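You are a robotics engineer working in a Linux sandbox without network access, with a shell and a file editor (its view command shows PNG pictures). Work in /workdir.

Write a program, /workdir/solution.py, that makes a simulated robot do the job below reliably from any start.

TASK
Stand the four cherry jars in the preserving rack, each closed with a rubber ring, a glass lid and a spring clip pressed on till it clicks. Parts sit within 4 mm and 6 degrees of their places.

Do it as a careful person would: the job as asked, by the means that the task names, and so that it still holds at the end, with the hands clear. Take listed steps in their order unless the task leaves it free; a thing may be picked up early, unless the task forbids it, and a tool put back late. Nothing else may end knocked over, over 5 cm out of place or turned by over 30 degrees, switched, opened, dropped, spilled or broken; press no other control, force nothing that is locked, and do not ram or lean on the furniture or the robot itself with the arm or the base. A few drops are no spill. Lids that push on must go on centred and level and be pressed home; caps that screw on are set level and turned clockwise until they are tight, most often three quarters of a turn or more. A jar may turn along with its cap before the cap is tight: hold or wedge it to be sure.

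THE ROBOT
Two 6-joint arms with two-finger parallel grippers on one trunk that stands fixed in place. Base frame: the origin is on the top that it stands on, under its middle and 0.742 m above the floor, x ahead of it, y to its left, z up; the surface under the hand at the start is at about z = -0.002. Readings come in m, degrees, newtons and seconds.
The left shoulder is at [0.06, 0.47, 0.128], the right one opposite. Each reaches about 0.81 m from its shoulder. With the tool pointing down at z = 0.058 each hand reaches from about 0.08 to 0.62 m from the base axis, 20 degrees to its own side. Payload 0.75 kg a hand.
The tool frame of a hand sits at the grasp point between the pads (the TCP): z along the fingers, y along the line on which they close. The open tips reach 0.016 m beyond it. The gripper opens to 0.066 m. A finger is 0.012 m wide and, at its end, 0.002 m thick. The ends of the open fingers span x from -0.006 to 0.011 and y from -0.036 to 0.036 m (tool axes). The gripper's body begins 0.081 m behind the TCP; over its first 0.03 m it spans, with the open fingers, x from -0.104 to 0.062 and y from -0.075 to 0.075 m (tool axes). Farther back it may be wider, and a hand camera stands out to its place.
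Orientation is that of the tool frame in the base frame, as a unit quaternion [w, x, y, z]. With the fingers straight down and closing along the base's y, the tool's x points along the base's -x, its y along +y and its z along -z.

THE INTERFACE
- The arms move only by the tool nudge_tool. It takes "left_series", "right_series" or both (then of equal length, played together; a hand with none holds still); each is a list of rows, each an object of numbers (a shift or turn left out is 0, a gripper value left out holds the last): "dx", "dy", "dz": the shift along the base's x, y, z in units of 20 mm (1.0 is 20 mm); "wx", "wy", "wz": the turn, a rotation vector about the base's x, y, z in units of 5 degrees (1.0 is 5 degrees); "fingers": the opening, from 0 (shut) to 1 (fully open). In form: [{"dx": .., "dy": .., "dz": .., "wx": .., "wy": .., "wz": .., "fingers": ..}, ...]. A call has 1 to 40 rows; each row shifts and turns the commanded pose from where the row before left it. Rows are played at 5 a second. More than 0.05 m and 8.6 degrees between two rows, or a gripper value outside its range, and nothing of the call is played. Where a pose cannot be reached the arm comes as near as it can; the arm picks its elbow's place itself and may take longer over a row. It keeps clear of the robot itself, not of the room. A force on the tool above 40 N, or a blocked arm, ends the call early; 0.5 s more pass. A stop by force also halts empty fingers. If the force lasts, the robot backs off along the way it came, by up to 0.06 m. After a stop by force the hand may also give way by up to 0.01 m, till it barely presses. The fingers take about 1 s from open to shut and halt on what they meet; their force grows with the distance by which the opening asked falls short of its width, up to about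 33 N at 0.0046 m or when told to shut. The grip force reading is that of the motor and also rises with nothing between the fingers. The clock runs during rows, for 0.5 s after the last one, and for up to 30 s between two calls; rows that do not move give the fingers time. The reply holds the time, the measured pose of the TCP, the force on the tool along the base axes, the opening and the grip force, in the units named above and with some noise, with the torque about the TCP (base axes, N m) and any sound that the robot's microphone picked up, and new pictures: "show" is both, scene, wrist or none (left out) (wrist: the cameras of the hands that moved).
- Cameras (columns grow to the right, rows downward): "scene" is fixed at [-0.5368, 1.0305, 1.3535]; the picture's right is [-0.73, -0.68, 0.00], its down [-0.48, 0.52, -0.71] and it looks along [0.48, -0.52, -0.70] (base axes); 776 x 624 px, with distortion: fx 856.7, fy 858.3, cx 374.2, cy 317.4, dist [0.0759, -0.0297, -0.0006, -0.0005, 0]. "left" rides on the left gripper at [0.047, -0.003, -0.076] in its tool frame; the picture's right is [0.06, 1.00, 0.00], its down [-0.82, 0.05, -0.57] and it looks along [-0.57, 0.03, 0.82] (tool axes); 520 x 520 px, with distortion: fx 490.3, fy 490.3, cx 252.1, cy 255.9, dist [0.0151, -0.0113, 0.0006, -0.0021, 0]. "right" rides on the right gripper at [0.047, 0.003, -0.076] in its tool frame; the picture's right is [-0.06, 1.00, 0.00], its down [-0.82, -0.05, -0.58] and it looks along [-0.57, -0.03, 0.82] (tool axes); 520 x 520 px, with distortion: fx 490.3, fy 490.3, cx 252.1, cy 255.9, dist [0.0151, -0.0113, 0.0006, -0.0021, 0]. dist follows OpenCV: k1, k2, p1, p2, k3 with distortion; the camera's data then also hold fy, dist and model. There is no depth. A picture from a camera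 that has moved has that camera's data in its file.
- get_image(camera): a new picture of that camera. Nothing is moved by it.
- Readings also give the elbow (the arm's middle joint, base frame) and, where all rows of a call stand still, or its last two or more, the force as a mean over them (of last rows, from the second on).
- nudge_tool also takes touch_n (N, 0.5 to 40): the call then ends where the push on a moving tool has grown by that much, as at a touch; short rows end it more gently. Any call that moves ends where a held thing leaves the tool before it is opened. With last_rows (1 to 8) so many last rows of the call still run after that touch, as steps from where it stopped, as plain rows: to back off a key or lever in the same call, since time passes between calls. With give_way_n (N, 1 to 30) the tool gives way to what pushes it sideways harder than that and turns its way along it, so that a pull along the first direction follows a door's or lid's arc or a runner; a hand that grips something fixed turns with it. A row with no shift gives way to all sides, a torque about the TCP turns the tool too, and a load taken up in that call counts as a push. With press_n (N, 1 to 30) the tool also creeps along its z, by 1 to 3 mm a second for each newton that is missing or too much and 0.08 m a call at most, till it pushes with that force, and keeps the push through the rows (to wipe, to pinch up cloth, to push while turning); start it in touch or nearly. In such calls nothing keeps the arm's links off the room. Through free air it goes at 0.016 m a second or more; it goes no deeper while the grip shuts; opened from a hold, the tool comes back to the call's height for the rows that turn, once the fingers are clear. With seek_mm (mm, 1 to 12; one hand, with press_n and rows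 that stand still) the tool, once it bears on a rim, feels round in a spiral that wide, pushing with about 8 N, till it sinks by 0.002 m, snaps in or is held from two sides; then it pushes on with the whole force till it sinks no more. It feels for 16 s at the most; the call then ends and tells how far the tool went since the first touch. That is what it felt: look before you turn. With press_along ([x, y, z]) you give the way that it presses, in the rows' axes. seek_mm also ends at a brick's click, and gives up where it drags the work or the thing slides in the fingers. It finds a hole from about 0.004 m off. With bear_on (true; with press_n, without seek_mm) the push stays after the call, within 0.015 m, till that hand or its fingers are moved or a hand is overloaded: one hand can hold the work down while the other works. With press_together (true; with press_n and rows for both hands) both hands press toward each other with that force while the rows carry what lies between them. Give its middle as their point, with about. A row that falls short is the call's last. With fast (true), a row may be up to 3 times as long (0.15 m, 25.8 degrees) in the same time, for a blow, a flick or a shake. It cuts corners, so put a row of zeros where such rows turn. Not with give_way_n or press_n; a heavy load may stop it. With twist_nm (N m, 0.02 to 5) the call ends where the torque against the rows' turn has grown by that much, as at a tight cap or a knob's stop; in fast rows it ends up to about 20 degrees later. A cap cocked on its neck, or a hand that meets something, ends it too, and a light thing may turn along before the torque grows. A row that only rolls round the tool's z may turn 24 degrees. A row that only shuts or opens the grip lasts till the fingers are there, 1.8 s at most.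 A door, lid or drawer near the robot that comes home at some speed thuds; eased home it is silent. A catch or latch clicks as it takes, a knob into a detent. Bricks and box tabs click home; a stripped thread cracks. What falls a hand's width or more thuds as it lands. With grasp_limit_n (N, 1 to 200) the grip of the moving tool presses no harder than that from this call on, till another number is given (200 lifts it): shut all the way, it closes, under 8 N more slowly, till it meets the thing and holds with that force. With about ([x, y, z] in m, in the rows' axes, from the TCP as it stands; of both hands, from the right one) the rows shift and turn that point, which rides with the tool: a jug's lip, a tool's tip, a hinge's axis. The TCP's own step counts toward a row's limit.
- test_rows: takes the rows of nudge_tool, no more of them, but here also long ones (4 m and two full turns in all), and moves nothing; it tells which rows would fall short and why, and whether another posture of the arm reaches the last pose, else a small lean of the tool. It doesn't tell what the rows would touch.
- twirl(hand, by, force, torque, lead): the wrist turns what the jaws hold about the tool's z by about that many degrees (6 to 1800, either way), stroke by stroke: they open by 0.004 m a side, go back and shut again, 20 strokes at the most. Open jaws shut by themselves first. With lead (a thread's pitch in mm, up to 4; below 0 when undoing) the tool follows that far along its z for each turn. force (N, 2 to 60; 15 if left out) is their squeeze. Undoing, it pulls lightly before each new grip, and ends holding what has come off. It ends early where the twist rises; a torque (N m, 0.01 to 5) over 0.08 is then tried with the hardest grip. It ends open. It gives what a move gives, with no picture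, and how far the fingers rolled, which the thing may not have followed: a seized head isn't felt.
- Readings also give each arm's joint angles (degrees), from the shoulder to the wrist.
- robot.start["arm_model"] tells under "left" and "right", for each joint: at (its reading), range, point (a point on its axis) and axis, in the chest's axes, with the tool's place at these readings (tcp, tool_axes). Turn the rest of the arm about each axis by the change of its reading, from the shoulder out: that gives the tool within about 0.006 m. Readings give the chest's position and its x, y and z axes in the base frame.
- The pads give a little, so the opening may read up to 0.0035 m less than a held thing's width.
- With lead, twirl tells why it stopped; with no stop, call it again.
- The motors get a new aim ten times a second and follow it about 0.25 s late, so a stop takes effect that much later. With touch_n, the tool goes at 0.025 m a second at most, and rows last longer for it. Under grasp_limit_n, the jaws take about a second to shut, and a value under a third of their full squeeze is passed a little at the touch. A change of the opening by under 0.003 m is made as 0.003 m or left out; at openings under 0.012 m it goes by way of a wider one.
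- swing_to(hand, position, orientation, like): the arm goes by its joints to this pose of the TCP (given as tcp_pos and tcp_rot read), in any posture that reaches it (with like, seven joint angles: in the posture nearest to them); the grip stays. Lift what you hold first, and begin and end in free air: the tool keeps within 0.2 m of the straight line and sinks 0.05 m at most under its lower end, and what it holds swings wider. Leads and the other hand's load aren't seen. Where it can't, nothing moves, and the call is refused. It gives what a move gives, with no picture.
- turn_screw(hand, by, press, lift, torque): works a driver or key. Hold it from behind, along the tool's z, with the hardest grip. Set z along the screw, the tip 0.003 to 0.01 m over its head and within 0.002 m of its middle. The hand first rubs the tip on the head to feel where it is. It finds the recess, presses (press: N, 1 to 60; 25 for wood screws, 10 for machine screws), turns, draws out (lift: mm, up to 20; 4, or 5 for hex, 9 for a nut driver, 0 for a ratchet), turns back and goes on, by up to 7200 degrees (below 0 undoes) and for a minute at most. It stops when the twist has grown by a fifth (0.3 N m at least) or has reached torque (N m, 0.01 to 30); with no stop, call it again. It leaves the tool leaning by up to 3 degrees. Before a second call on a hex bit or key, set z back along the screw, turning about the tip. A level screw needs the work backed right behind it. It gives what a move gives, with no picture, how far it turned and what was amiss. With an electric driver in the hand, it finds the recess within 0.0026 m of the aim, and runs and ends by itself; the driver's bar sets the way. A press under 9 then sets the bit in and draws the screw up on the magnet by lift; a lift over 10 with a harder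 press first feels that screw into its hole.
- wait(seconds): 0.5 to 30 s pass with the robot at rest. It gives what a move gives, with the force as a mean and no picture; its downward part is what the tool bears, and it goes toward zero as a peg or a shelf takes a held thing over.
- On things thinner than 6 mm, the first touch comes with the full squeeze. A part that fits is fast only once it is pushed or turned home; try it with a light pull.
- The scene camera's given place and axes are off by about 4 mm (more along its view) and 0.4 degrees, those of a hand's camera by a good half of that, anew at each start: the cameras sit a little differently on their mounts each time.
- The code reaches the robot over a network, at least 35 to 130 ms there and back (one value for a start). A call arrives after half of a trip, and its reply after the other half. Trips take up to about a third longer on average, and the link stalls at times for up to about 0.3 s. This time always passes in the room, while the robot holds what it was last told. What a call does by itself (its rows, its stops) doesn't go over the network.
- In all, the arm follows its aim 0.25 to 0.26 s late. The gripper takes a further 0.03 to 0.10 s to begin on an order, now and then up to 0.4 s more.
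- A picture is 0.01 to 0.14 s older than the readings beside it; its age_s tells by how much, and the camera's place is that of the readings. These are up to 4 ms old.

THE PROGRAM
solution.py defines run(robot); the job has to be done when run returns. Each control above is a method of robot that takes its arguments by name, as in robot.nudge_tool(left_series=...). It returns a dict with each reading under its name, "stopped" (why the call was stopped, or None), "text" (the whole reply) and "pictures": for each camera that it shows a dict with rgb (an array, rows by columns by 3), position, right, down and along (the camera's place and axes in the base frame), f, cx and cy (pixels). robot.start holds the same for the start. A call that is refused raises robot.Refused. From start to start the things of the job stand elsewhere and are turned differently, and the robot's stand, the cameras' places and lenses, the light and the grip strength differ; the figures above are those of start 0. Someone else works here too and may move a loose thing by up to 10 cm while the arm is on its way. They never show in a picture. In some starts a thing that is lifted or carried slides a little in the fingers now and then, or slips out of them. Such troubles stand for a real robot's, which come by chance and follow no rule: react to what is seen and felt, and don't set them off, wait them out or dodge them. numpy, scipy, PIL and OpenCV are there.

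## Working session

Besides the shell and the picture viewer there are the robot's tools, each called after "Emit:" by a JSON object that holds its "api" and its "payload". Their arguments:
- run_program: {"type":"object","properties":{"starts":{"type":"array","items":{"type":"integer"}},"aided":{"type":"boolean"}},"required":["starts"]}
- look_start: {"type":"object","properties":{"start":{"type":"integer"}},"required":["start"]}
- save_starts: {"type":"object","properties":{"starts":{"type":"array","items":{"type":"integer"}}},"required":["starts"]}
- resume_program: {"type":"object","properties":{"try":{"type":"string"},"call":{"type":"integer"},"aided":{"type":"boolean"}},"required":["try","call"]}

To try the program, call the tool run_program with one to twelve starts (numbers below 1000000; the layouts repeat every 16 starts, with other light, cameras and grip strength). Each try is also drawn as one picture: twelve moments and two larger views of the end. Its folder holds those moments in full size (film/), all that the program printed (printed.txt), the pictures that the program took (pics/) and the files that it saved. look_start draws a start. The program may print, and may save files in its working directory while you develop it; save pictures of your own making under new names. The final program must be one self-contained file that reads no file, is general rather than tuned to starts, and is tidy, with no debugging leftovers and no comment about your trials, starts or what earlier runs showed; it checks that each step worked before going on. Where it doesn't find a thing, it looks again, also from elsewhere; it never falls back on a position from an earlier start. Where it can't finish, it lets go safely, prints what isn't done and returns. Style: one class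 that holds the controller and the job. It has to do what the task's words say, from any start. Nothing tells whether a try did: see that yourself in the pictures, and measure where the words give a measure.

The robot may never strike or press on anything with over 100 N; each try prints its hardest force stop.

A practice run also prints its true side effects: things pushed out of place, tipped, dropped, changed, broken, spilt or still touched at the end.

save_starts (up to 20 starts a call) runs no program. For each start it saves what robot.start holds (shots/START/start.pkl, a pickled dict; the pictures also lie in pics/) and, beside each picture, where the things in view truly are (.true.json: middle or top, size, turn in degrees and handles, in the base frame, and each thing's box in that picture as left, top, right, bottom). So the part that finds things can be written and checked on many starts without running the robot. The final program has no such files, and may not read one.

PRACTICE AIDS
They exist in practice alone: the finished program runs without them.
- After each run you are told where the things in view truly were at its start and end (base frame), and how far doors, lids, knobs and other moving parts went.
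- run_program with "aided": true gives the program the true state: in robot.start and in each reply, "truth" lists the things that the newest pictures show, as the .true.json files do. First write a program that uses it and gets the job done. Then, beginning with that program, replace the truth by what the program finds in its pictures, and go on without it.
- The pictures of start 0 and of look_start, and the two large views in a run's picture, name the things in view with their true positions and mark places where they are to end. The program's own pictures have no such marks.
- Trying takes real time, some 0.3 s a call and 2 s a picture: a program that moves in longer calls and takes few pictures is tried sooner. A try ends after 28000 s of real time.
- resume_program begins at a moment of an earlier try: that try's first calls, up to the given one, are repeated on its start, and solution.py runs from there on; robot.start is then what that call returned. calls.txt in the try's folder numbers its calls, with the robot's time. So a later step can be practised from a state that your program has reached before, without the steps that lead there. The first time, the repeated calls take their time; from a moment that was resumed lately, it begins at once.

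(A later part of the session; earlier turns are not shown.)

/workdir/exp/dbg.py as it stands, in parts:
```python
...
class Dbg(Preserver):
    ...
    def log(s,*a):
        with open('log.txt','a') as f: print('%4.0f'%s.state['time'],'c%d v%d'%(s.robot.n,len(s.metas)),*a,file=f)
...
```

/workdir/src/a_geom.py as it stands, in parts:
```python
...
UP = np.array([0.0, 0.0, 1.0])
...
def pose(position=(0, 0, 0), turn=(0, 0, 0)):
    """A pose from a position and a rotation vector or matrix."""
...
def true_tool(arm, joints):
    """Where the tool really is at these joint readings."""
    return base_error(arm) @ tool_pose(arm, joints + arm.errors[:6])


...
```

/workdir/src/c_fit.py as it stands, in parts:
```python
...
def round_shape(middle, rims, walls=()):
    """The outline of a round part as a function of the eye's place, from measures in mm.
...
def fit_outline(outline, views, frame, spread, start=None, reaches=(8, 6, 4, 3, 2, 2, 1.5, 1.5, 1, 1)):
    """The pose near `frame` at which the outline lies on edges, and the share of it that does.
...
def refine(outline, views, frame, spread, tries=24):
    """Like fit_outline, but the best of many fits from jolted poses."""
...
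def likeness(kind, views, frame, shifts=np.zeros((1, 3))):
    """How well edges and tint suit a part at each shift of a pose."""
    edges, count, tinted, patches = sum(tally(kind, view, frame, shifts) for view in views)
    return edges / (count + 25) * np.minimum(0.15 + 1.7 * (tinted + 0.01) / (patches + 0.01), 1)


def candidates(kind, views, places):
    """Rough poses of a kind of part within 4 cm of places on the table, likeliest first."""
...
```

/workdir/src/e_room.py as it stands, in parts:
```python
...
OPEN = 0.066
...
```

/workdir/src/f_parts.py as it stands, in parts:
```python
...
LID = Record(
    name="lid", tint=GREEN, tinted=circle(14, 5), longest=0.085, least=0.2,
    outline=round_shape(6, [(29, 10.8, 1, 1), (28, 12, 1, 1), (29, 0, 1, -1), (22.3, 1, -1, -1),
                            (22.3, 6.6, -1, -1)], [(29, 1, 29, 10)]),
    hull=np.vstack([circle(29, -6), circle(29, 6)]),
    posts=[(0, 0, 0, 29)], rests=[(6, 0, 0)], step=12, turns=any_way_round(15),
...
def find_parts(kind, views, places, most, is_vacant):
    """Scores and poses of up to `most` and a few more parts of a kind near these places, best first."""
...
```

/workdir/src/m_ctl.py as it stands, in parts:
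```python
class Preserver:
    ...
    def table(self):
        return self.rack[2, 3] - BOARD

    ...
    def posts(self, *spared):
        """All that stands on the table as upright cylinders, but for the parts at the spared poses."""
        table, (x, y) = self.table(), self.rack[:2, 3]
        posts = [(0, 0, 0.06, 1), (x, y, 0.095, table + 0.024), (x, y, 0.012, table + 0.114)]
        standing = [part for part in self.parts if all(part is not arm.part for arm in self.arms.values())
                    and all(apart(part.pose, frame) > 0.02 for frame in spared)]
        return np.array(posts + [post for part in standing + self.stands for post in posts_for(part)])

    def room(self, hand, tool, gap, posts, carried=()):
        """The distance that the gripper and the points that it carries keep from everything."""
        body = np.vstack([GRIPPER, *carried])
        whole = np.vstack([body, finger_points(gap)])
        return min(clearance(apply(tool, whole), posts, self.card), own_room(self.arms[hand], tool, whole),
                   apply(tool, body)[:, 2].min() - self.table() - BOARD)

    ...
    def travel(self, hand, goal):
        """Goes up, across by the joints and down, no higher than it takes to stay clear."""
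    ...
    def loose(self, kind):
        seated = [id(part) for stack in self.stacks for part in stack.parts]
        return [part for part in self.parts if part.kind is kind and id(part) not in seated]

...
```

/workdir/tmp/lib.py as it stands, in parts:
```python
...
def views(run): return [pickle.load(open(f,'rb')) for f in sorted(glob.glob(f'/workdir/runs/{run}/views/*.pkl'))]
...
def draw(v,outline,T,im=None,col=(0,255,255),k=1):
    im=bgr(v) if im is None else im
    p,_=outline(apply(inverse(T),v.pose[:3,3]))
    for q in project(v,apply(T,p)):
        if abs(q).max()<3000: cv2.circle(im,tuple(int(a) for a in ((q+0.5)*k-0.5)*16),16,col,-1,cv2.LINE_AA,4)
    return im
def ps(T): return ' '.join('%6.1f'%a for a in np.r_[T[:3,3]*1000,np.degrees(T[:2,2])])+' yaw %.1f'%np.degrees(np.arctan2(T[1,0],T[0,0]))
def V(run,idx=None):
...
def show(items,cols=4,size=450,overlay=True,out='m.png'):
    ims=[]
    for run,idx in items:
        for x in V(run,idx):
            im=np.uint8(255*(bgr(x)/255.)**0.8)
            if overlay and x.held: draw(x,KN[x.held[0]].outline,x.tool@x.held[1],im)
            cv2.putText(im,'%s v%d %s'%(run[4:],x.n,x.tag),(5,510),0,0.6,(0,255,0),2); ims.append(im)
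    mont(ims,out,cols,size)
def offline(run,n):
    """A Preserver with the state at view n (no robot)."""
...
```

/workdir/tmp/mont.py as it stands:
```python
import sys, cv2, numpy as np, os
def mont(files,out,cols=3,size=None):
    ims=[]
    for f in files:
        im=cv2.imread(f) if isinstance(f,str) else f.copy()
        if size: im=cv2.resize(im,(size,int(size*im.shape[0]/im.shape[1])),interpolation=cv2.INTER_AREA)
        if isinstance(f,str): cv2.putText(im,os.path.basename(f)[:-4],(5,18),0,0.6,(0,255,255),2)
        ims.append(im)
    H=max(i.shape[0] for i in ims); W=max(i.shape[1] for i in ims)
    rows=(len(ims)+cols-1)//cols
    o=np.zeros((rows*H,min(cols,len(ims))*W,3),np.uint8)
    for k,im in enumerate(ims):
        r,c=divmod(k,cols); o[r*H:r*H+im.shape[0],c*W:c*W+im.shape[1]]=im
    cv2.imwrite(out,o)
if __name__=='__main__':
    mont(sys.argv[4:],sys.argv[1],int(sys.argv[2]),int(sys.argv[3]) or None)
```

```bash
cd /workdir && W=175 ./lg 024_start30 590 618 "sits "; W=175 ./lg 024_start25 625 650 "sits "; echo; W=175 ./lg 024_start26 1256 1331 "push\|sits clip"; grep -n "sits lid" runs/024_start26/log.txt | grep "(4[45].\.. [23]" | cut -c1-170 | sed 's/share=//; s/score=//'; echo; W=175 ./lg 024_start28 1680 1750 "creep\|sits\|pre s"; grep "rack share" runs/024_start28/log.txt | awk '{gsub(/\[|\]|step=|share=/,""); if ($6*$6+$7*$7>4 || $11*$11>2) printf "%s:%s(%s,%s,%s) ", $1,$5,$6,$7,$11}'
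```

```text
 596 c286 v94 locate ring sc0.58 (165.2 -71.5 -2.7 t0.7 y0) TRUE d[3.2 3.5 0.3] t0 y-90
 596 c286 v94 plan ring left 4 cost=[0 0 0] goals=1 (325.6 134.6 68.7 t0.0 y90) 
 608 c289 v95 pre s0.78 step=[1.0 -0.2 0 0 0 0] 
 612 c292 v95 creep take 2 [-0.6 -0.7 -0.6] F [0.5 -6.3 -0.8]
 614 c293 v95 creep take 1 [0.3 -0.5 0.7] F [0.4 -0.9 0.9]
 616 c294 v95 fingers take 5.9 17.3 [0 -0.2 -0.2]
 617 c295 v95 TEXT left follow line (173.6 -48.5 18.6 t179.4 y172) ['stopped in row 2 (left hand): the held thing left the tool
 617 c295 v95 TROUBLE stopped in row 2 (left hand): the held thing left the tool
 638 c305 v96 locate ring sc0.61 (155.7 -80.0 -7.7 t0.6 y0) TRUE d[2.7 1.0 0.3] t0 y-107
 638 c305 v96 plan ring left 4 cost=[0 0 0] goals=1 (294.3 124.8 64.4 t0.0 y89) 
 649 c308 v97 pre s0.69 step=[0.3 -0.1 0.1 0 0 0] 

1256 c639 v178 held clip s0.38 step=[1.0 0.2 0.8 0.1 1.7 0.1] before=0.35 step0=[0.6 0.2 0.1] (355.6 -44.4 111.5 t2.0 y-96) TRUE d[1.6 1.6 -1.5] t1 y-96
1258 c641 v178 creep put_on 2 [-0.7 -0.4 0.7] F [-2.6 -4.4 -2.1]
1261 c643 v178 creep put_on 2 [0 0.3 0.3] F [-3.3 -3.6 -1.2]
1263 c644 v178 fingers let_go 30.1 0.0 [0.2 0.3 0]
1277 c650 v180 sits lid s0.39 sc0.22 off=[0.6 -0.2 0.1] (448.6 34.1 76.3 t0.1 y84) TRUE d[1.6 2.1 -0.7] t0 y-24
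1277 c650 v180 sits lid s0.46 sc0.29 off=[0.9 -0.1 0] (365.2 42.8 76.3 t0.0 y84) TRUE d[1.2 1.8 -0.7] t0 y-27
1280 c651 v180 fingers press 0.0 24.1 [-0.1 -0.1 0.5]
1285 c654 v180 creep press 2 [-0.5 -0.3 1.4] F [1.5 0.4 1.9]
1290 c659 v180 TEXT right follow line (358.6 -43.0 101.6 t180.0 y-180) ['heard: snap']
1303 c666 v182 sits lid s0.17 sc0.06 off=[2.7 1.2 1.8] (451.7 33.7 77.6 t1.8 y84) TRUE d[-2.3 6.7 -2.4] t14 y14
1303 c666 v182 sits lid s0.48 sc0.31 off=[0.7 0.2 0.3] (365.0 42.5 76.7 t0.3 y84) TRUE d[1.0 1.5 -0.3] t0 y-27
1310 c670 v184 sits lid s0.15 sc0.06 off=[5.1 -2.1 1.8] (447.8 28.9 74.4 t1.8 y84) TRUE d[-6.2 1.9 -5.6] t14 y14
1310 c670 v184 TROUBLE a part does not sit in its place 
1324 c677 v186 sits ring s0.35 sc0.12 off=[2.1 0 0.5] (448.0 35.2 69.2 t0.5 y84) TRUE d[1.0 1.2 -0.8] t0 y-109
1324 c677 v186 sits lid s0.40 sc0.21 off=[0.8 0.1 0.5] (365.0 42.7 76.5 t0.5 y84) TRUE d[1.0 1.7 -0.5] t0 y-27
1330 c681 v188 locate lid sc0.07 (447.5 35.3 77.4 t9.6 y84) TRUE d[-6.5 8.3 -2.6] t14 y14
1330 c681 v188 TROUBLE a lid is not where it was seen 
185: 858 c420 v129 sits lid 0.40 0.23 off=[0.4 -0.2 0.1] frame=(448.5 34.0 76.2 t0.1 y85) TRUE d[1.5 2.0 -0.8] t0 y-24
201: 911 c449 v136 sits lid 0.39 0.22 off=[0.8 0.1 0.2] frame=(448.4 33.7 76.6 t0.2 y85) TRUE d[1.4 1.7 -0.4] t0 y-24
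217: 959 c478 v143 sits lid 0.40 0.23 off=[0.8 0.2 0.1] frame=(448.5 33.7 76.6 t0.1 y85) TRUE d[1.5 1.7 -0.4] t0 y-24
233:1006 c508 v150 sits lid 0.42 0.24 off=[0.6 -0.2 0.1] frame=(448.4 33.9 76.3 t0.1 y85) TRUE d[1.4 1.9 -0.7] t0 y-24
238:1018 c513 v152 sits lid 0.43 0.23 off=[0.7 -0.1 0.3] frame=(448.1 33.9 76.4 t0.3 y85) TRUE d[1.1 1.9 -0.6] t0 y-24
263:1127 c570 v164 sits lid 0.40 0.23 off=[0.6 -0.3 0.3] frame=(448.5 34.1 76.2 t0.3 y84) TRUE d[1.5 2.1 -0.8] t0 y-24
277:1156 c590 v166 sits lid 0.37 0.21 off=[0.9 -0.1 0.3] frame=(448.4 33.5 76.4 t0.3 y84) TRUE d[1.4 1.5 -0.6] t0 y-24
282:1169 c595 v168 sits lid 0.37 0.19 off=[0.9 0.2 0.2] frame=(448.0 34.0 76.6 t0.2 y84) TRUE d[1.0 2.0 -0.4] t0 y-24
307:1277 c650 v180 sits lid 0.39 0.22 off=[0.6 -0.2 0.1] frame=(448.6 34.1 76.3 t0.1 y84) TRUE d[1.6 2.1 -0.7] t0 y-24
319:1303 c666 v182 sits lid 0.17 0.06 off=[2.7 1.2 1.8] frame=(451.7 33.7 77.6 t1.8 y84) TRUE d[-2.3 6.7 -2.4] t14 y14
324:1310 c670 v184 sits lid 0.15 0.06 off=[5.1 -2.1 1.8] frame=(447.8 28.9 74.4 t1.8 y84) TRUE d[-6.2 1.9 -5.6] t14 y14

1685 c787 v216 held clip s0.13 step=[9.1 0 -0.3 0 31.7 0] before=0.00 step0=[0 0 0] (343.6 377.6 33.3 t42.6 y0) TRUE d[4.6 -4.4 -7.7] t11 y180
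1688 c788 v216 TEXT left follow line (374.8 361.1 54.7 t96.4 y-96) ['stopped in row 6 (left hand): the force on the tool passed its limit at 44 N (the readings are from after 
1688 c788 v216 TROUBLE stopped in row 6 (left hand): the force on the tool passed its limit at 44 N (the readings are from after the stop)
1702 c793 v216 fingers let_go 13.5 0.1 [0.1 0 -0.1]
1714 c799 v218 locate clip sc0.41 (313.5 393.4 9.5 t89.8 y178) TRUE d[3.5 -0.6 0.5] t90 y177
1714 c799 v218 plan clip left 19 cost=[0.8 2.9 15.5] goals=241 (380.0 272.0 17.8 t11.0 y90) 
1733 c805 v219 fingers take 2.5 20.7 [-0.1 0 -0.4]
1745 c812 v221 held clip s0.12 step=[9.7 0 -0.1 0 37.3 0.1] before=0.00 step0=[0 0 0] (373.4 271.0 29.5 t48.2 y-90) TRUE d[-1.6 1.0 -8.5] t11 y89
1747 c813 v221 TEXT left follow line (366.7 296.7 53.4 t97.0 y150) ['left hand out of reach, approached as far as the arm can: row 5 (row 5: joint 6 at its end (1 is at the sh
1747 c813 v221 TROUBLE stopped in row 6 (left hand): the force on the tool passed its limit at 41 N (the readings are from after the stop)
```

```bash
cd /workdir/tmp && cat > f4.py <<'EOF'
from lib import *
run,v,a,b=sys.argv[1],*map(int,sys.argv[2:])
s,m=offline(run,v); posts=s.posts()
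for p in pickle.load(open(f'../runs/{run}/plays.pkl','rb')):
    if a<=p.call<=b and 'travel' in p.tag:
        A=s.arms[p.hand]; T0,T1=true_tool(A,p.before),true_tool(A,p.wanted)
        s.tool=lambda h:T0; s.gap=lambda h:OPEN; A.synced=True; s.follow=lambda h,path:setattr(s,'path',path); s.travel(p.hand,T1)
        print(p.call,p.hand,p.tag[14:],(T0[:3,3]*1000).round(),(T1[:3,3]*1000).round(),len(s.path),'room',[round(s.room(p.hand,true_tool(A,q),OPEN,posts)*1000) for q in s.path],p.force)
EOF
python3 f4.py 024_start26 179 645 667; python3 -c "
from lib import *
show([('024_start26',[178,179,180,181]),('024_start18',[118,119,120]),('024_start28',[214])],4,380,False)"
```

```text
647 right close_views [356. -55. 141.] [321. -27. 196.] 24 room [32, 32, 26, 22, 24, 27, 29, 31, 33, 36, 38, 40, 46, 53, 58, 65, 68, 72, 78, 81, 81, 81, 81, 81] [-1.2, -6.2, -3.3]
649 right close_views [319. -26. 199.] [406. -89. 196.] 13 room [84, 84, 76, 67, 61, 61, 66, 74, 81, 81, 81, 81, 81] [3.8, 3.5, 1.7]
652 right press [403. -89. 200.] [359. -43. 126.] 14 room [84, 84, 75, 63, 51, 39, 30, 29, 25, 22, 22, 22, 22, 22] [3.9, 4.3, 0.7]
663 right close_views [359. -44. 160.] [321. -27. 196.] 12 room [34, 34, 41, 51, 59, 64, 73, 81, 81, 81, 81, 81] [-2.7, -6.8, -3.3]
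665 right close_views [320. -27. 199.] [406. -89. 196.] 13 room [84, 84, 76, 67, 61, 61, 66, 74, 81, 81, 81, 81, 81] [4.4, 2.8, 1.5]
667 right close_views [405. -89. 199.] [406. -73. 171.] 7 room [84, 84, 57, 57, 57, 57, 57] [1.2, 1.6, 2.9]
```

View /workdir/tmp/m.png

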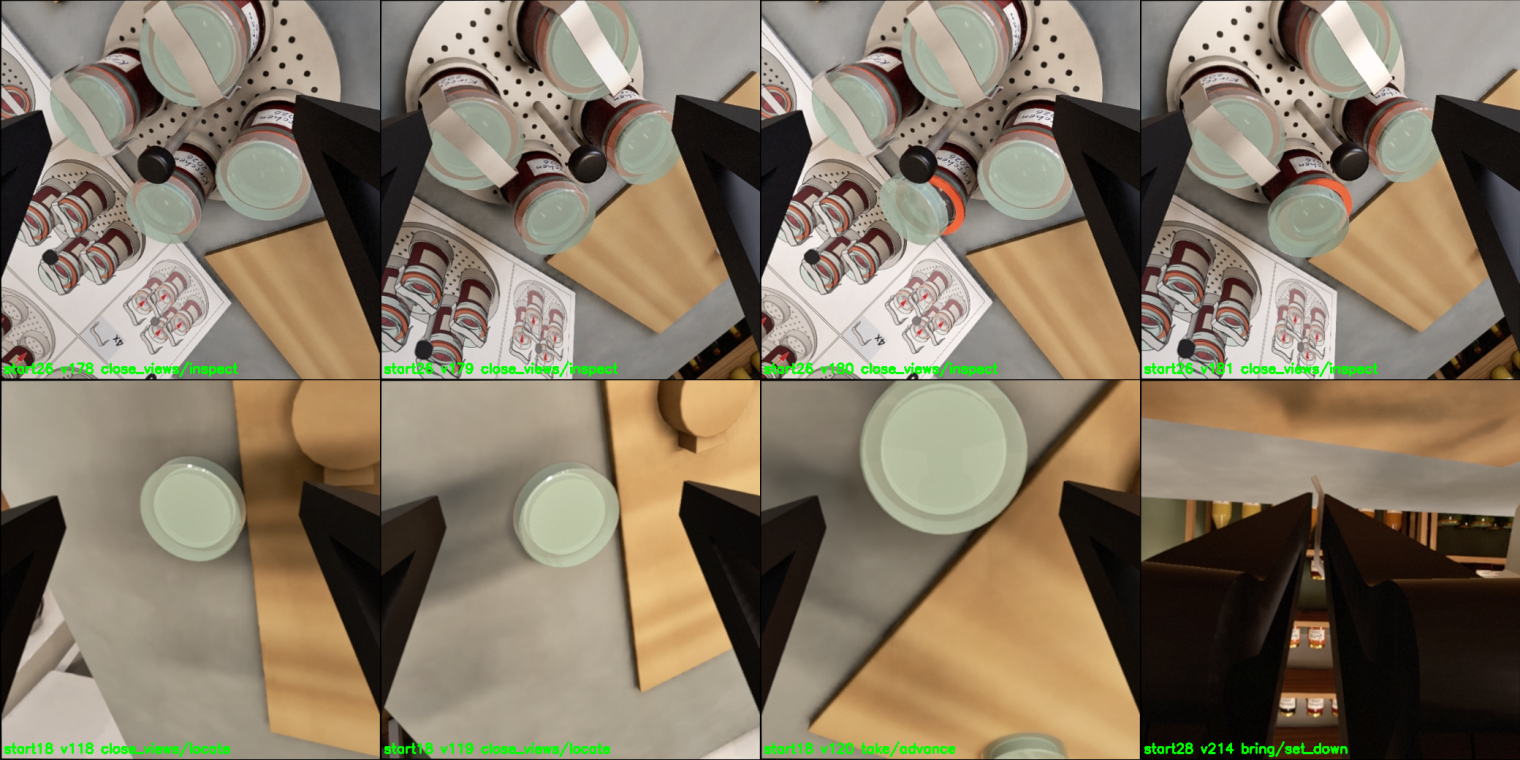

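```bash
cd /workdir/tmp && cat > f5.py <<'EOF'
import re,glob,numpy as np,collections,sys
D=collections.defaultdict(list)
for f in sorted(glob.glob(f'../runs/{sys.argv[1]}_start*/log.txt')):
    for l in open(f):
        m=re.search(r'held (\w+) share=(\S+) step=\[(.*?)\] before=(\S+)',l)
        if m:
            st=np.array(m[3].split(),float); D['held',m[1]].append(float(m[2]))
            if m[1] in('jar','lid') and (abs(st[:3]).max()>2 or abs(st[4])>4) and float(m[2])>1.25*float(m[4]): print(f[17:-8],l.split()[0],l.split()[2],m[0],l[l.find('TRUE'):-1])
        m=re.search(r'(locate|sits) (\w+) .*score=(\S+)',l)
        if m: D[m[1],m[2]].append(float(m[3]))
        m=re.search(r'sits (\w+) share=(\S+).*off=\[(.*?)\]',l)
        if m:
            D['share',m[1]].append(float(m[2]))
            for n,v in zip(('beside','above','turn'),m[3].split()): D[n,m[1]].append(float(v))
        m=re.search(r'(rack|pre) share=(\S+)',l)
        if m: D[m[1],''].append(float(m[2]))
for k,v in sorted(D.items()): print(*k,len(v),np.percentile(v,[0,2,10,50,90,98,100]).round(2))
EOF
python3 f5.py 024
```

```text
20 249 v48 held jar share=0.13 step=[-5.0 0 10.9 -0.2 -17.5 -0.1] before=0.09 TRUE d[-5.6 3.5 1.9] t2 y49
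20 257 v50 held jar share=0.25 step=[3.7 0 1.2 0.1 19.8 0] before=0.11 TRUE d[-2.2 1.0 0.3] t19 y49
20 422 v71 held jar share=0.23 step=[0.7 0 -2.4 0 -0.7 0] before=0.15 TRUE d[-2.6 0.1 0.6] t1 y-64
26 301 v55 held jar share=0.32 step=[-0.7 -0.1 12.5 0 5.3 0] before=0.06 TRUE d[1.7 1.8 -0.5] t5 y-134
above clip 144 [-1.9  -1.8  -1.7  -1.3  -0.2   0.11  0.5 ]
above jar 210 [-0.8 -0.6 -0.4 -0.1  0.2  0.4  0.6]
above lid 234 [-2.1 -0.6 -0.3  0.   0.4  0.6  1.2]
above ring 163 [-0.6 -0.5 -0.4  0.   0.3  0.4  0.4]
beside clip 144 [0.2 0.3 0.5 1.  2.3 2.7 4.9]
beside jar 210 [0.   0.1  0.3  0.7  1.4  1.98 2.3 ]
beside lid 234 [0.  0.1 0.2 0.6 1.  1.5 5.1]
beside ring 163 [0.   0.1  0.2  0.4  1.4  1.88 2.4 ]
held clip 79 [0.   0.01 0.01 0.27 0.42 0.52 0.74]
held jar 37 [0.13 0.14 0.25 0.3  0.36 0.39 0.4 ]
held lid 32 [0.23 0.26 0.3  0.36 0.45 0.5  0.53]
held ring 49 [0.32 0.4  0.41 0.54 0.75 0.8  0.83]
locate clip 79 [0.02 0.29 0.33 0.37 0.42 0.43 0.45]
locate jar 34 [0.12 0.12 0.12 0.16 0.22 0.23 0.24]
locate lid 42 [0.   0.   0.1  0.45 0.5  0.53 0.54]
locate ring 52 [0.5  0.51 0.53 0.56 0.62 0.64 0.64]
pre  201 [0.   0.26 0.53 0.66 0.78 0.88 0.92]
rack  360 [0.19 0.23 0.27 0.39 0.48 0.54 0.6 ]
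share clip 144 [0.31 0.37 0.42 0.51 0.56 0.6  0.62]
share jar 210 [0.22 0.24 0.27 0.38 0.44 0.46 0.47]
share lid 234 [0.15 0.3  0.39 0.45 0.52 0.55 0.58]
share ring 163 [0.35 0.54 0.59 0.65 0.68 0.71 0.72]
sits clip 144 [0.12 0.16 0.21 0.29 0.33 0.36 0.38]
sits jar 210 [0.06 0.07 0.08 0.15 0.21 0.24 0.26]
sits lid 234 [0.06 0.14 0.21 0.28 0.33 0.36 0.38]
sits ring 163 [0.12 0.31 0.36 0.44 0.48 0.5  0.5 ]
turn clip 144 [0.1  0.2  0.3  0.9  2.64 3.01 8.7 ]
turn jar 210 [0.   0.02 0.1  0.3  0.7  0.8  1.  ]
turn lid 234 [0.   0.1  0.1  0.3  0.6  1.17 1.9 ]
turn ring 163 [0.3  0.32 0.5  0.7  0.9  1.1  1.5 ]
```

```bash
cd /workdir && awk '$1>1100' runs/024_start16/log.txt | grep "sits\|rack share\|plan clip .* [0-8] " | sed 's/share=//; s/score=[0-9.]* //; s/frame=//; s/ t[0-9]* y[-0-9]*$//; s/ c[0-9]* / /' | cut -c1-110 | head -56
```

```text
1172 v170 plan clip left 2 cost=[0.3 2.6 0] goals=1 (358.7 -91.1 76.8 t0.0 y105) 
1202 v173 rack 0.24 step=[0 -0.7 0 0 0 0.1] 
1227 v175 rack 0.37 step=[0 -0.3 0 0 0 0] 
1227 v175 sits lid 0.43 off=[0.7 -0.1 0.1] (419.2 11.4 79.3 t0.1 y105) TRUE d[2.2 3.4 0.3]
1227 v175 sits clip 0.46 off=[1.0 -1.5 2.7] (441.3 -70.8 75.3 t0.4 y107) TRUE d[3.3 3.2 0.3]
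1227 v175 sits lid 0.48 off=[0.6 -0.2 0.1] (338.0 -9.1 79.2 t0.1 y105) TRUE d[3.0 1.9 0.2]
1227 v175 sits clip 0.51 off=[2.4 -0.2 0.6] (356.9 -92.9 76.6 t0.3 y104) TRUE d[3.9 3.1 -0.4]
1255 v177 rack 0.40 step=[0.3 0 0 0 0 0] 
1255 v177 sits lid 0.35 off=[0.7 -0.3 0.3] (419.6 11.4 79.1 t0.3 y105) TRUE d[2.6 3.4 0.1]
1255 v177 sits clip 0.43 off=[1.2 -1.5 2.1] (441.2 -70.6 75.3 t0.5 y107) TRUE d[3.2 3.4 0.3]
1255 v177 sits lid 0.47 off=[0.5 0.1 0.1] (338.1 -9.1 79.4 t0.1 y105) TRUE d[3.1 1.9 0.4]
1255 v177 sits clip 0.56 off=[2.2 -1.6 0.5] (357.4 -92.8 75.3 t0.1 y104) TRUE d[3.4 2.2 0.3]
1267 v179 rack 0.43 step=[-0.2 0.3 0 0 0 -0.1] 
1267 v179 sits lid 0.43 off=[0.9 0.1 0] (419.1 11.8 79.4 t0.0 y105) TRUE d[2.1 3.8 0.4]
1267 v179 sits clip 0.46 off=[1.0 -1.4 2.7] (441.1 -70.2 75.5 t0.3 y107) TRUE d[3.1 3.8 0.5]
1267 v179 sits lid 0.48 off=[0.4 0 0.1] (338.0 -8.7 79.4 t0.1 y105) TRUE d[3.0 2.3 0.4]
1267 v179 sits clip 0.49 off=[1.9 -1.2 0.7] (357.2 -92.1 75.7 t0.7 y105) TRUE d[3.2 2.9 0.7]
1325 v186 plan clip left 3 cost=[0.1 0.1 0] goals=1 (419.1 11.8 76.8 t0.0 y105) 
1358 v189 rack 0.37 step=[0.1 -1.0 0 0 0 -0.1] 
1378 v191 rack 0.41 step=[0.2 -0.2 0 0 0 -0.1] 
1378 v191 sits clip 0.54 off=[1.3 -0.5 1.6] (420.5 11.1 76.3 t0.2 y103) TRUE d[-17.5 85.1 1.3]
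1378 v191 sits clip 0.44 off=[0.9 -1.5 2.9] (441.3 -70.5 75.3 t0.5 y107) TRUE d[3.3 3.5 0.3]
1378 v191 sits lid 0.49 off=[0.5 -0.2 0.2] (338.1 -8.9 79.1 t0.2 y105) TRUE d[3.1 2.1 0.1]
1378 v191 sits clip 0.48 off=[2.0 -1.5 0.5] (357.3 -92.5 75.4 t0.5 y105) TRUE d[3.3 2.5 0.4]
1402 v193 rack 0.43 step=[-0.2 0 0 0 0 0] 
1402 v193 sits clip 0.55 off=[1.7 -1.5 1.2] (420.6 10.6 75.4 t0.3 y103) TRUE d[-17.4 84.6 0.4]
1402 v193 sits clip 0.45 off=[0.9 -1.5 2.9] (441.1 -70.4 75.4 t0.4 y108) TRUE d[3.1 3.6 0.4]
1402 v193 sits lid 0.47 off=[0.4 0 0.1] (337.9 -8.8 79.4 t0.1 y105) TRUE d[2.9 2.2 0.4]
1402 v193 sits clip 0.47 off=[1.9 -1.2 0.6] (357.1 -92.1 75.7 t0.6 y104) TRUE d[3.1 2.9 0.7]
1524 v205 plan clip left 5 cost=[0.1 0.1 0] goals=1 (337.9 -8.8 76.8 t0.0 y105) 
1545 v208 rack 0.35 step=[0 -0.7 0 0 0 0.1] 
1560 v210 rack 0.38 step=[0 0.3 0 0 0 0] 
1560 v210 sits clip 0.52 off=[1.6 -1.5 1.3] (420.5 10.9 75.4 t0.2 y103) TRUE d[-17.5 84.9 0.4]
1560 v210 sits clip 0.46 off=[0.9 -1.4 2.9] (441.1 -70.1 75.4 t0.6 y107) TRUE d[3.1 3.9 0.4]
1560 v210 sits clip 0.55 off=[2.7 -0.2 0.3] (335.3 -9.1 76.6 t0.3 y105) TRUE d[2.3 2.9 -0.4]
1560 v210 sits clip 0.49 off=[2.0 -1.3 0.2] (357.1 -92.1 75.5 t0.2 y105) TRUE d[3.1 2.9 0.5]
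1595 v212 rack 0.43 step=[0.2 -0.6 0 0 0 -0.1] 
1595 v212 sits clip 0.55 off=[1.6 -1.4 1.2] (420.7 10.3 75.4 t0.2 y103) TRUE d[-17.3 84.3 0.4]
1595 v212 sits clip 0.43 off=[0.8 -1.4 3.0] (441.3 -70.8 75.5 t0.6 y108) TRUE d[3.3 3.2 0.5]
1595 v212 sits clip 0.55 off=[2.7 -1.3 0.2] (335.5 -9.4 75.5 t0.0 y105) TRUE d[2.5 2.6 0.5]
1595 v212 sits clip 0.51 off=[2.1 -1.2 0.5] (357.2 -92.7 75.6 t0.5 y105) TRUE d[3.2 2.3 0.6]
```

```bash
cd /workdir/tmp && cat > g6.py <<'EOF'
from lib import *
v=V('024_start18',[104,105]); s,m=offline('024_start18',105); sh=round_shape(0,[(20.5,0,1,1)])
print('table',s.table())
for z in (0.018,0.024,0.03):
    T,sc=refine(sh,v,pose((0.297,-0.311,z)),(3,3,5,.1,.1,.1)); print(ps(T),sc)
ims=[draw(x,sh,T) for x in v]
v=V('024_start26',[186,187]); s,m=offline('024_start26',187); p=[p for p in s.loose(LID)][0]; print(ps(p.pose))
t=time.time()
for sc,T in find_parts(LID,v,[p.pose[:3,3]-0.006*UP],1,np.any)[:3]:
    T2,sh=refine(LID.outline,v,T,(6,6,6,14,14,14)); print(round(sc,2),ps(T),'->',ps(T2),round(sh,2),likeness(LID,v,T2))
    if len(ims)==2: ims+=[draw(x,LID.outline,T2) for x in v]
print(time.time()-t); mont(ims,'m.png',4,380)
EOF
OMP_NUM_THREADS=1 python3 g6.py
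```

```text
table -0.006532390409255093
 296.6 -310.4   19.1   -0.0    0.0 yaw 0.0 0.5255601362311747
 296.5 -310.5   19.4    0.0    0.0 yaw -0.0 0.5282515167808978
 296.3 -310.7   20.0    0.0    0.0 yaw -0.0 0.4730526633158691
 447.8   28.9   74.4   -0.7    1.7 yaw 84.4
0.07  454.2   29.5   74.3    1.3    0.6 yaw -0.0 ->  454.5   29.2   77.2    5.3   -5.5 yaw 0.2 0.18 [0.3788]
0.21292710304260254
```

View /workdir/tmp/m.png

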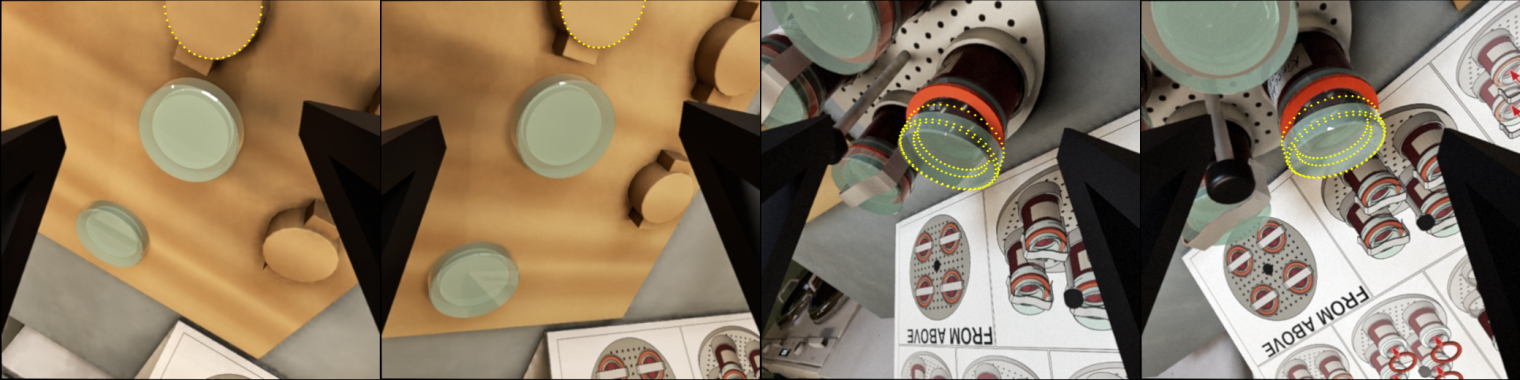

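```bash
cd /workdir/tmp && cat > g6.py <<'EOF'
from lib import *
for idx in ([186,187],[180,181],[182,183]):
    v=V('024_start26',idx); s,m=offline('024_start26',187); p=[p for p in s.loose(LID)][0]
    t=time.time(); T=find_parts(LID,v,[p.pose[:3,3]-0.004*UP],1,np.any)[0][1]
    for n in (24,24,80,80):
        T2,sh=refine(LID.outline,v,T,(6,6,6,14,14,14),n); print(n,ps(T2),round(sh,2),likeness(LID,v,T2),round(time.time()-t,1))
    K=Record(**{**vars(LID),'rests':[(6,0,0),(9,13,360)],'step':45})
    for sc,T in candidates(K,v,[p.pose[:3,3]-0.004*UP])[:3]:
        T2,sh=fit_outline(LID.outline,v,T,(15,15,6,8,8,15)); print('  c',round(sc,2),ps(T),'->',ps(T2),round(sh,2))
EOF
OMP_NUM_THREADS=1 python3 g6.py
```

```text
24  455.0   28.6   79.2   10.0   -9.4 yaw 1.0 0.37 [0.4562] 0.2
24  455.0   28.6   79.2   10.0   -9.4 yaw 1.0 0.37 [0.4568] 0.4
80  455.0   28.7   79.3    9.9   -9.5 yaw 1.0 0.37 [0.4559] 1.0
80  455.0   28.6   79.2   10.0   -9.4 yaw 1.0 0.37 [0.4568] 1.5
  c 0.42  453.8   26.9   79.4    9.1   -9.1 yaw 45.0 ->  455.0   28.6   79.2   10.0   -9.4 yaw 45.3 0.37
  c 0.38  449.8   30.9   76.4    0.0    0.0 yaw 0.0 ->  450.2   30.7   77.9    0.7   -1.8 yaw 0.0 0.17
  c 0.36  445.8   38.9   79.4   -9.1    9.1 yaw -135.0 ->  447.1   37.2   76.6   -8.1   12.6 yaw -137.2 0.13
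24  455.1   28.6   79.1   10.3  -10.0 yaw 1.4 0.4 [0.5451] 0.2
24  455.1   28.6   79.1   10.3  -10.0 yaw 1.4 0.4 [0.5454] 0.4
80  455.2   28.6   79.1   10.3  -10.0 yaw 1.4 0.4 [0.5468] 0.9
80  455.1   28.6   79.1   10.2  -10.0 yaw 1.4 0.4 [0.5453] 1.5
  c 0.51  453.8   26.9   79.4    9.1   -9.1 yaw 45.0 ->  455.1   28.5   79.2   10.2   -9.9 yaw 45.2 0.4
  c 0.45  453.8   30.9   76.4    0.0    0.0 yaw 0.0 ->  455.1   29.8   77.8    6.8   -9.3 yaw 0.8 0.33
  c 0.45  453.8   26.9   79.4    0.0  -12.9 yaw 0.0 ->  454.9   28.8   78.6    8.4  -10.7 yaw 5.9 0.35
24  455.2   28.4   79.3   10.1   -9.5 yaw 1.4 0.42 [0.5342] 0.2
24  455.2   28.4   79.2   10.1   -9.5 yaw 1.3 0.42 [0.534] 0.4
80  455.2   28.4   79.3   10.1   -9.5 yaw 1.4 0.42 [0.5339] 0.9
80  455.2   28.4   79.3   10.1   -9.5 yaw 1.4 0.42 [0.5339] 1.4
  c 0.49  453.8   26.9   79.4    9.1   -9.1 yaw 45.0 ->  455.2   28.4   79.3   10.2   -9.5 yaw 45.3 0.42
  c 0.44  449.8   26.9   79.4    0.0  -12.9 yaw 0.0 ->  452.7   29.1   77.0   -0.9  -14.0 yaw -0.7 0.23
  c 0.43  453.8   30.9   76.4    0.0    0.0 yaw 0.0 ->  454.6   29.6   78.1    5.8   -9.0 yaw 0.6 0.3
```

```bash
cd /workdir && W=150 ./lg 024_start19 1306 1675 "sits lid\|pre s\|creep take\|push .* False\|let_go\|set_down\|locate\|fingers" | sed 's/ c[0-9]* / /' | tail -32; python3 - <<'EOF'
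import pickle,numpy as np
M=pickle.load(open('/workdir/runs/024_start19/views.pkl','rb'))
for i in (186,188,190,225,226,228,230,232,238):
    print(i,M[i].tag,[(t['name'][-3:],*(np.array(t['centre'])*1000).astype(int).tolist(),t['tilt']) for t in M[i].truth if abs(t['centre'][0]-.353)<.02 and abs(t['centre'][1]+.09)<.02][:4])
EOF
cd tmp; python3 -c "
from lib import *
show([('024_start19',[185,187,188,194,226,231,237,238])],4,380,False)"
```

```text
1431 v210 plan clip left 6 cost=[0.6 0.3 0] goals=1 (434.7 -0.3 70.0 t0.0 y90) 
1454 v213 held clip s0.32 step=[-0.2 0 0.4 0.1 -0.6 0] before=0.32 step0=[0.1 0 0] (440.5 -3.6 100.4 t0.5 y-90) TRUE d[3.5 4.4 -0.6] t1 y89
1460 v213 creep put_on 5 [-0.2 0.6 -1.5] F [5.6 -6.6 1.0]
1462 v213 creep put_on 2 [0.6 -0.9 -0.4] F [5.4 -6.1 0.2]
1473 v215 sits clip s0.50 sc0.27 off=[1.4 -0.6 0.7] (434.1 -1.5 69.4 t0.7 y90) TRUE d[3.1 4.5 -0.6] t0 y89
1473 v215 sits clip s0.38 sc0.17 off=[1.9 -1.7 0.4] (435.6 -85.8 68.3 t0.3 y90) TRUE d[4.6 4.2 -0.7] t0 y89
1483 v215 creep press 5 [-0.3 -0.1 -2.0] F [3.3 -4.0 0.1]
1488 v215 TEXT left follow line (435.0 -3.4 99.6 t160.0 y105) ['heard: snap']
1488 v215 push 20 True step=[0.2 -0.1 1.1 0 0.1 0.1] force=[0.7 -2.7 14.9] 
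1499 v217 sits clip s0.51 sc0.28 off=[1.4 -1.5 0.4] (433.1 0.7 68.5 t0.4 y90) TRUE d[3.1 4.7 -0.5] t0 y90
1499 v217 sits clip s0.39 sc0.17 off=[1.9 -1.6 0.3] (435.3 -85.4 68.4 t0.2 y90) TRUE d[4.3 4.6 -0.6] t0 y89
1512 v219 plan clip left 12 cost=[2.5 3.2 17.1] goals=241 (260.0 208.0 15.2 t11.0 y120) 
1546 v222 held clip s0.04 step=[7.8 0 -1.5 0 32.8 -0.1] before=0.00 step0=[0 0 0] (258.2 202.1 22.4 t44.1 y-60) TRUE d[-3.8 -0.9 -7.6] t12 y119
1562 v224 plan clip left 2 cost=[0.3 2.5 0] goals=1 (350.1 -88.2 70.0 t0.0 y90) 
1586 v227 held clip s0.43 step=[0.1 0 -0.3 0 0.4 0] before=0.43 step0=[0 0.1 -0.1] (351.8 -91.0 100.0 t1.4 y90) TRUE d[3.8 4.0 -1.0] t1 y-90
1590 v227 creep put_on 4 [0.8 -0.5 0.4] F [0.5 -1.0 -1.3]
1594 v227 creep put_on 3 [1.1 -4.2 9.8] F [3.4 -6.5 8.5]
1598 v229 held clip s0.44 step=[-2.6 -0.1 -2.8 0 -18.0 0] before=0.14 step0=[-0.3 0 0] (353.6 -88.0 102.8 t16.9 y90) TRUE d[4.6 4.0 -0.2] t16 y-9
1604 v229 creep put_on 5 [-0.6 -0.1 -2.7] F [3.4 -4.5 -0.8]
1606 v229 creep put_on 2 [0.7 -4.7 12.4] F [1.6 -4.9 11.5]
1610 v231 held clip s0.41 step=[-1.1 -0.2 -2.5 0.1 -12.6 -0.4] before=0.19 step0=[-0.4 -0.2 -0.1] (353.8 -89.5 103.3 t11.9 y90) TRUE d[4.8 3.5 -0
1615 v231 creep put_on 5 [-0.4 -0.1 -0.5] F [3.6 -4.4 -0.8]
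1619 v231 creep put_on 3 [0.9 -2.8 5.2] F [2.2 -6.7 10.0]
1622 v233 held clip s0.36 step=[-1.2 -0.1 -4.0 -0.1 -19.0 0] before=0.06 step0=[-0.1 0.1 0] (354.0 -89.1 102.2 t18.2 y90) TRUE d[4.0 3.9 -0.8] t1
1628 v233 creep put_on 5 [0.6 0.9 -5.3] F [0 -0.1 -2.7]
1629 v233 creep put_on 1 [0.7 -0.8 0.8] F [-0.2 0.5 3.3]
1646 v235 sits clip s0.47 sc0.25 off=[1.3 -1.3 0.7] (442.7 -4.2 68.7 t0.7 y90) TRUE d[2.7 4.8 -0.3] t0 y90
1646 v235 sits clip s0.40 sc0.18 off=[1.5 -1.5 0.2] (444.9 -90.6 68.5 t0.2 y90) TRUE d[3.9 3.4 -0.5] t0 y89
1646 v235 sits clip s0.57 sc0.33 off=[0.3 -0.4 1.3] (359.7 -93.3 69.6 t0.2 y91) TRUE d[3.7 3.7 -0.4] t0 y-89
1658 v235 creep press 1 [0.4 -0.5 1.0] F [0.4 -0.3 0.5]
1663 v235 TEXT right follow line (364.3 -93.6 97.8 t179.8 y180) ['heard: snap']
1663 v235 push 24 True step=[0.7 -0.3 0.7 0 -0.2 -0.1] force=[-0.3 -2.0 18.6] 
186 bring/put_on [('ing', 345, -91, 66, 0), ('jar', 346, -91, 37, 0), ('lid', 345, -91, 73, 0), ('ing', 345, -91, 66, 0)]
188 close_views/inspect [('ing', 344, -91, 66, 0), ('jar', 345, -91, 37, 0), ('lid', 344, -90, 73, 0)]
190 close_views/inspect [('ing', 345, -89, 66, 0), ('jar', 346, -89, 37, 0), ('lid', 346, -89, 73, 0)]
225 bring/put_on [('ing', 346, -92, 66, 0), ('jar', 346, -92, 37, 0), ('lid', 346, -91, 73, 0), ('lip', 348, -95, 101, 1)]
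226 bring/put_on [('ing', 346, -92, 66, 0), ('jar', 346, -92, 37, 0), ('lid', 346, -91, 73, 0), ('lip', 348, -95, 101, 1)]
228 bring/put_on [('ing', 346, -88, 66, 0), ('jar', 347, -89, 37, 0), ('lid', 347, -88, 73, 0), ('lip', 349, -92, 103, 16)]
230 bring/put_on [('ing', 346, -89, 66, 0), ('jar', 347, -89, 37, 0), ('lid', 347, -88, 73, 0), ('lip', 349, -93, 104, 12)]
232 bring/put_on [('ing', 347, -92, 66, 0), ('jar', 347, -92, 37, 0), ('lid', 347, -91, 73, 0), ('lip', 350, -93, 103, 18)]
238 close_views/locate [('ing', 355, -97, 66, 0), ('jar', 356, -96, 37, 0), ('lid', 356, -96, 73, 0), ('lip', 356, -96, 69, 0)]
```

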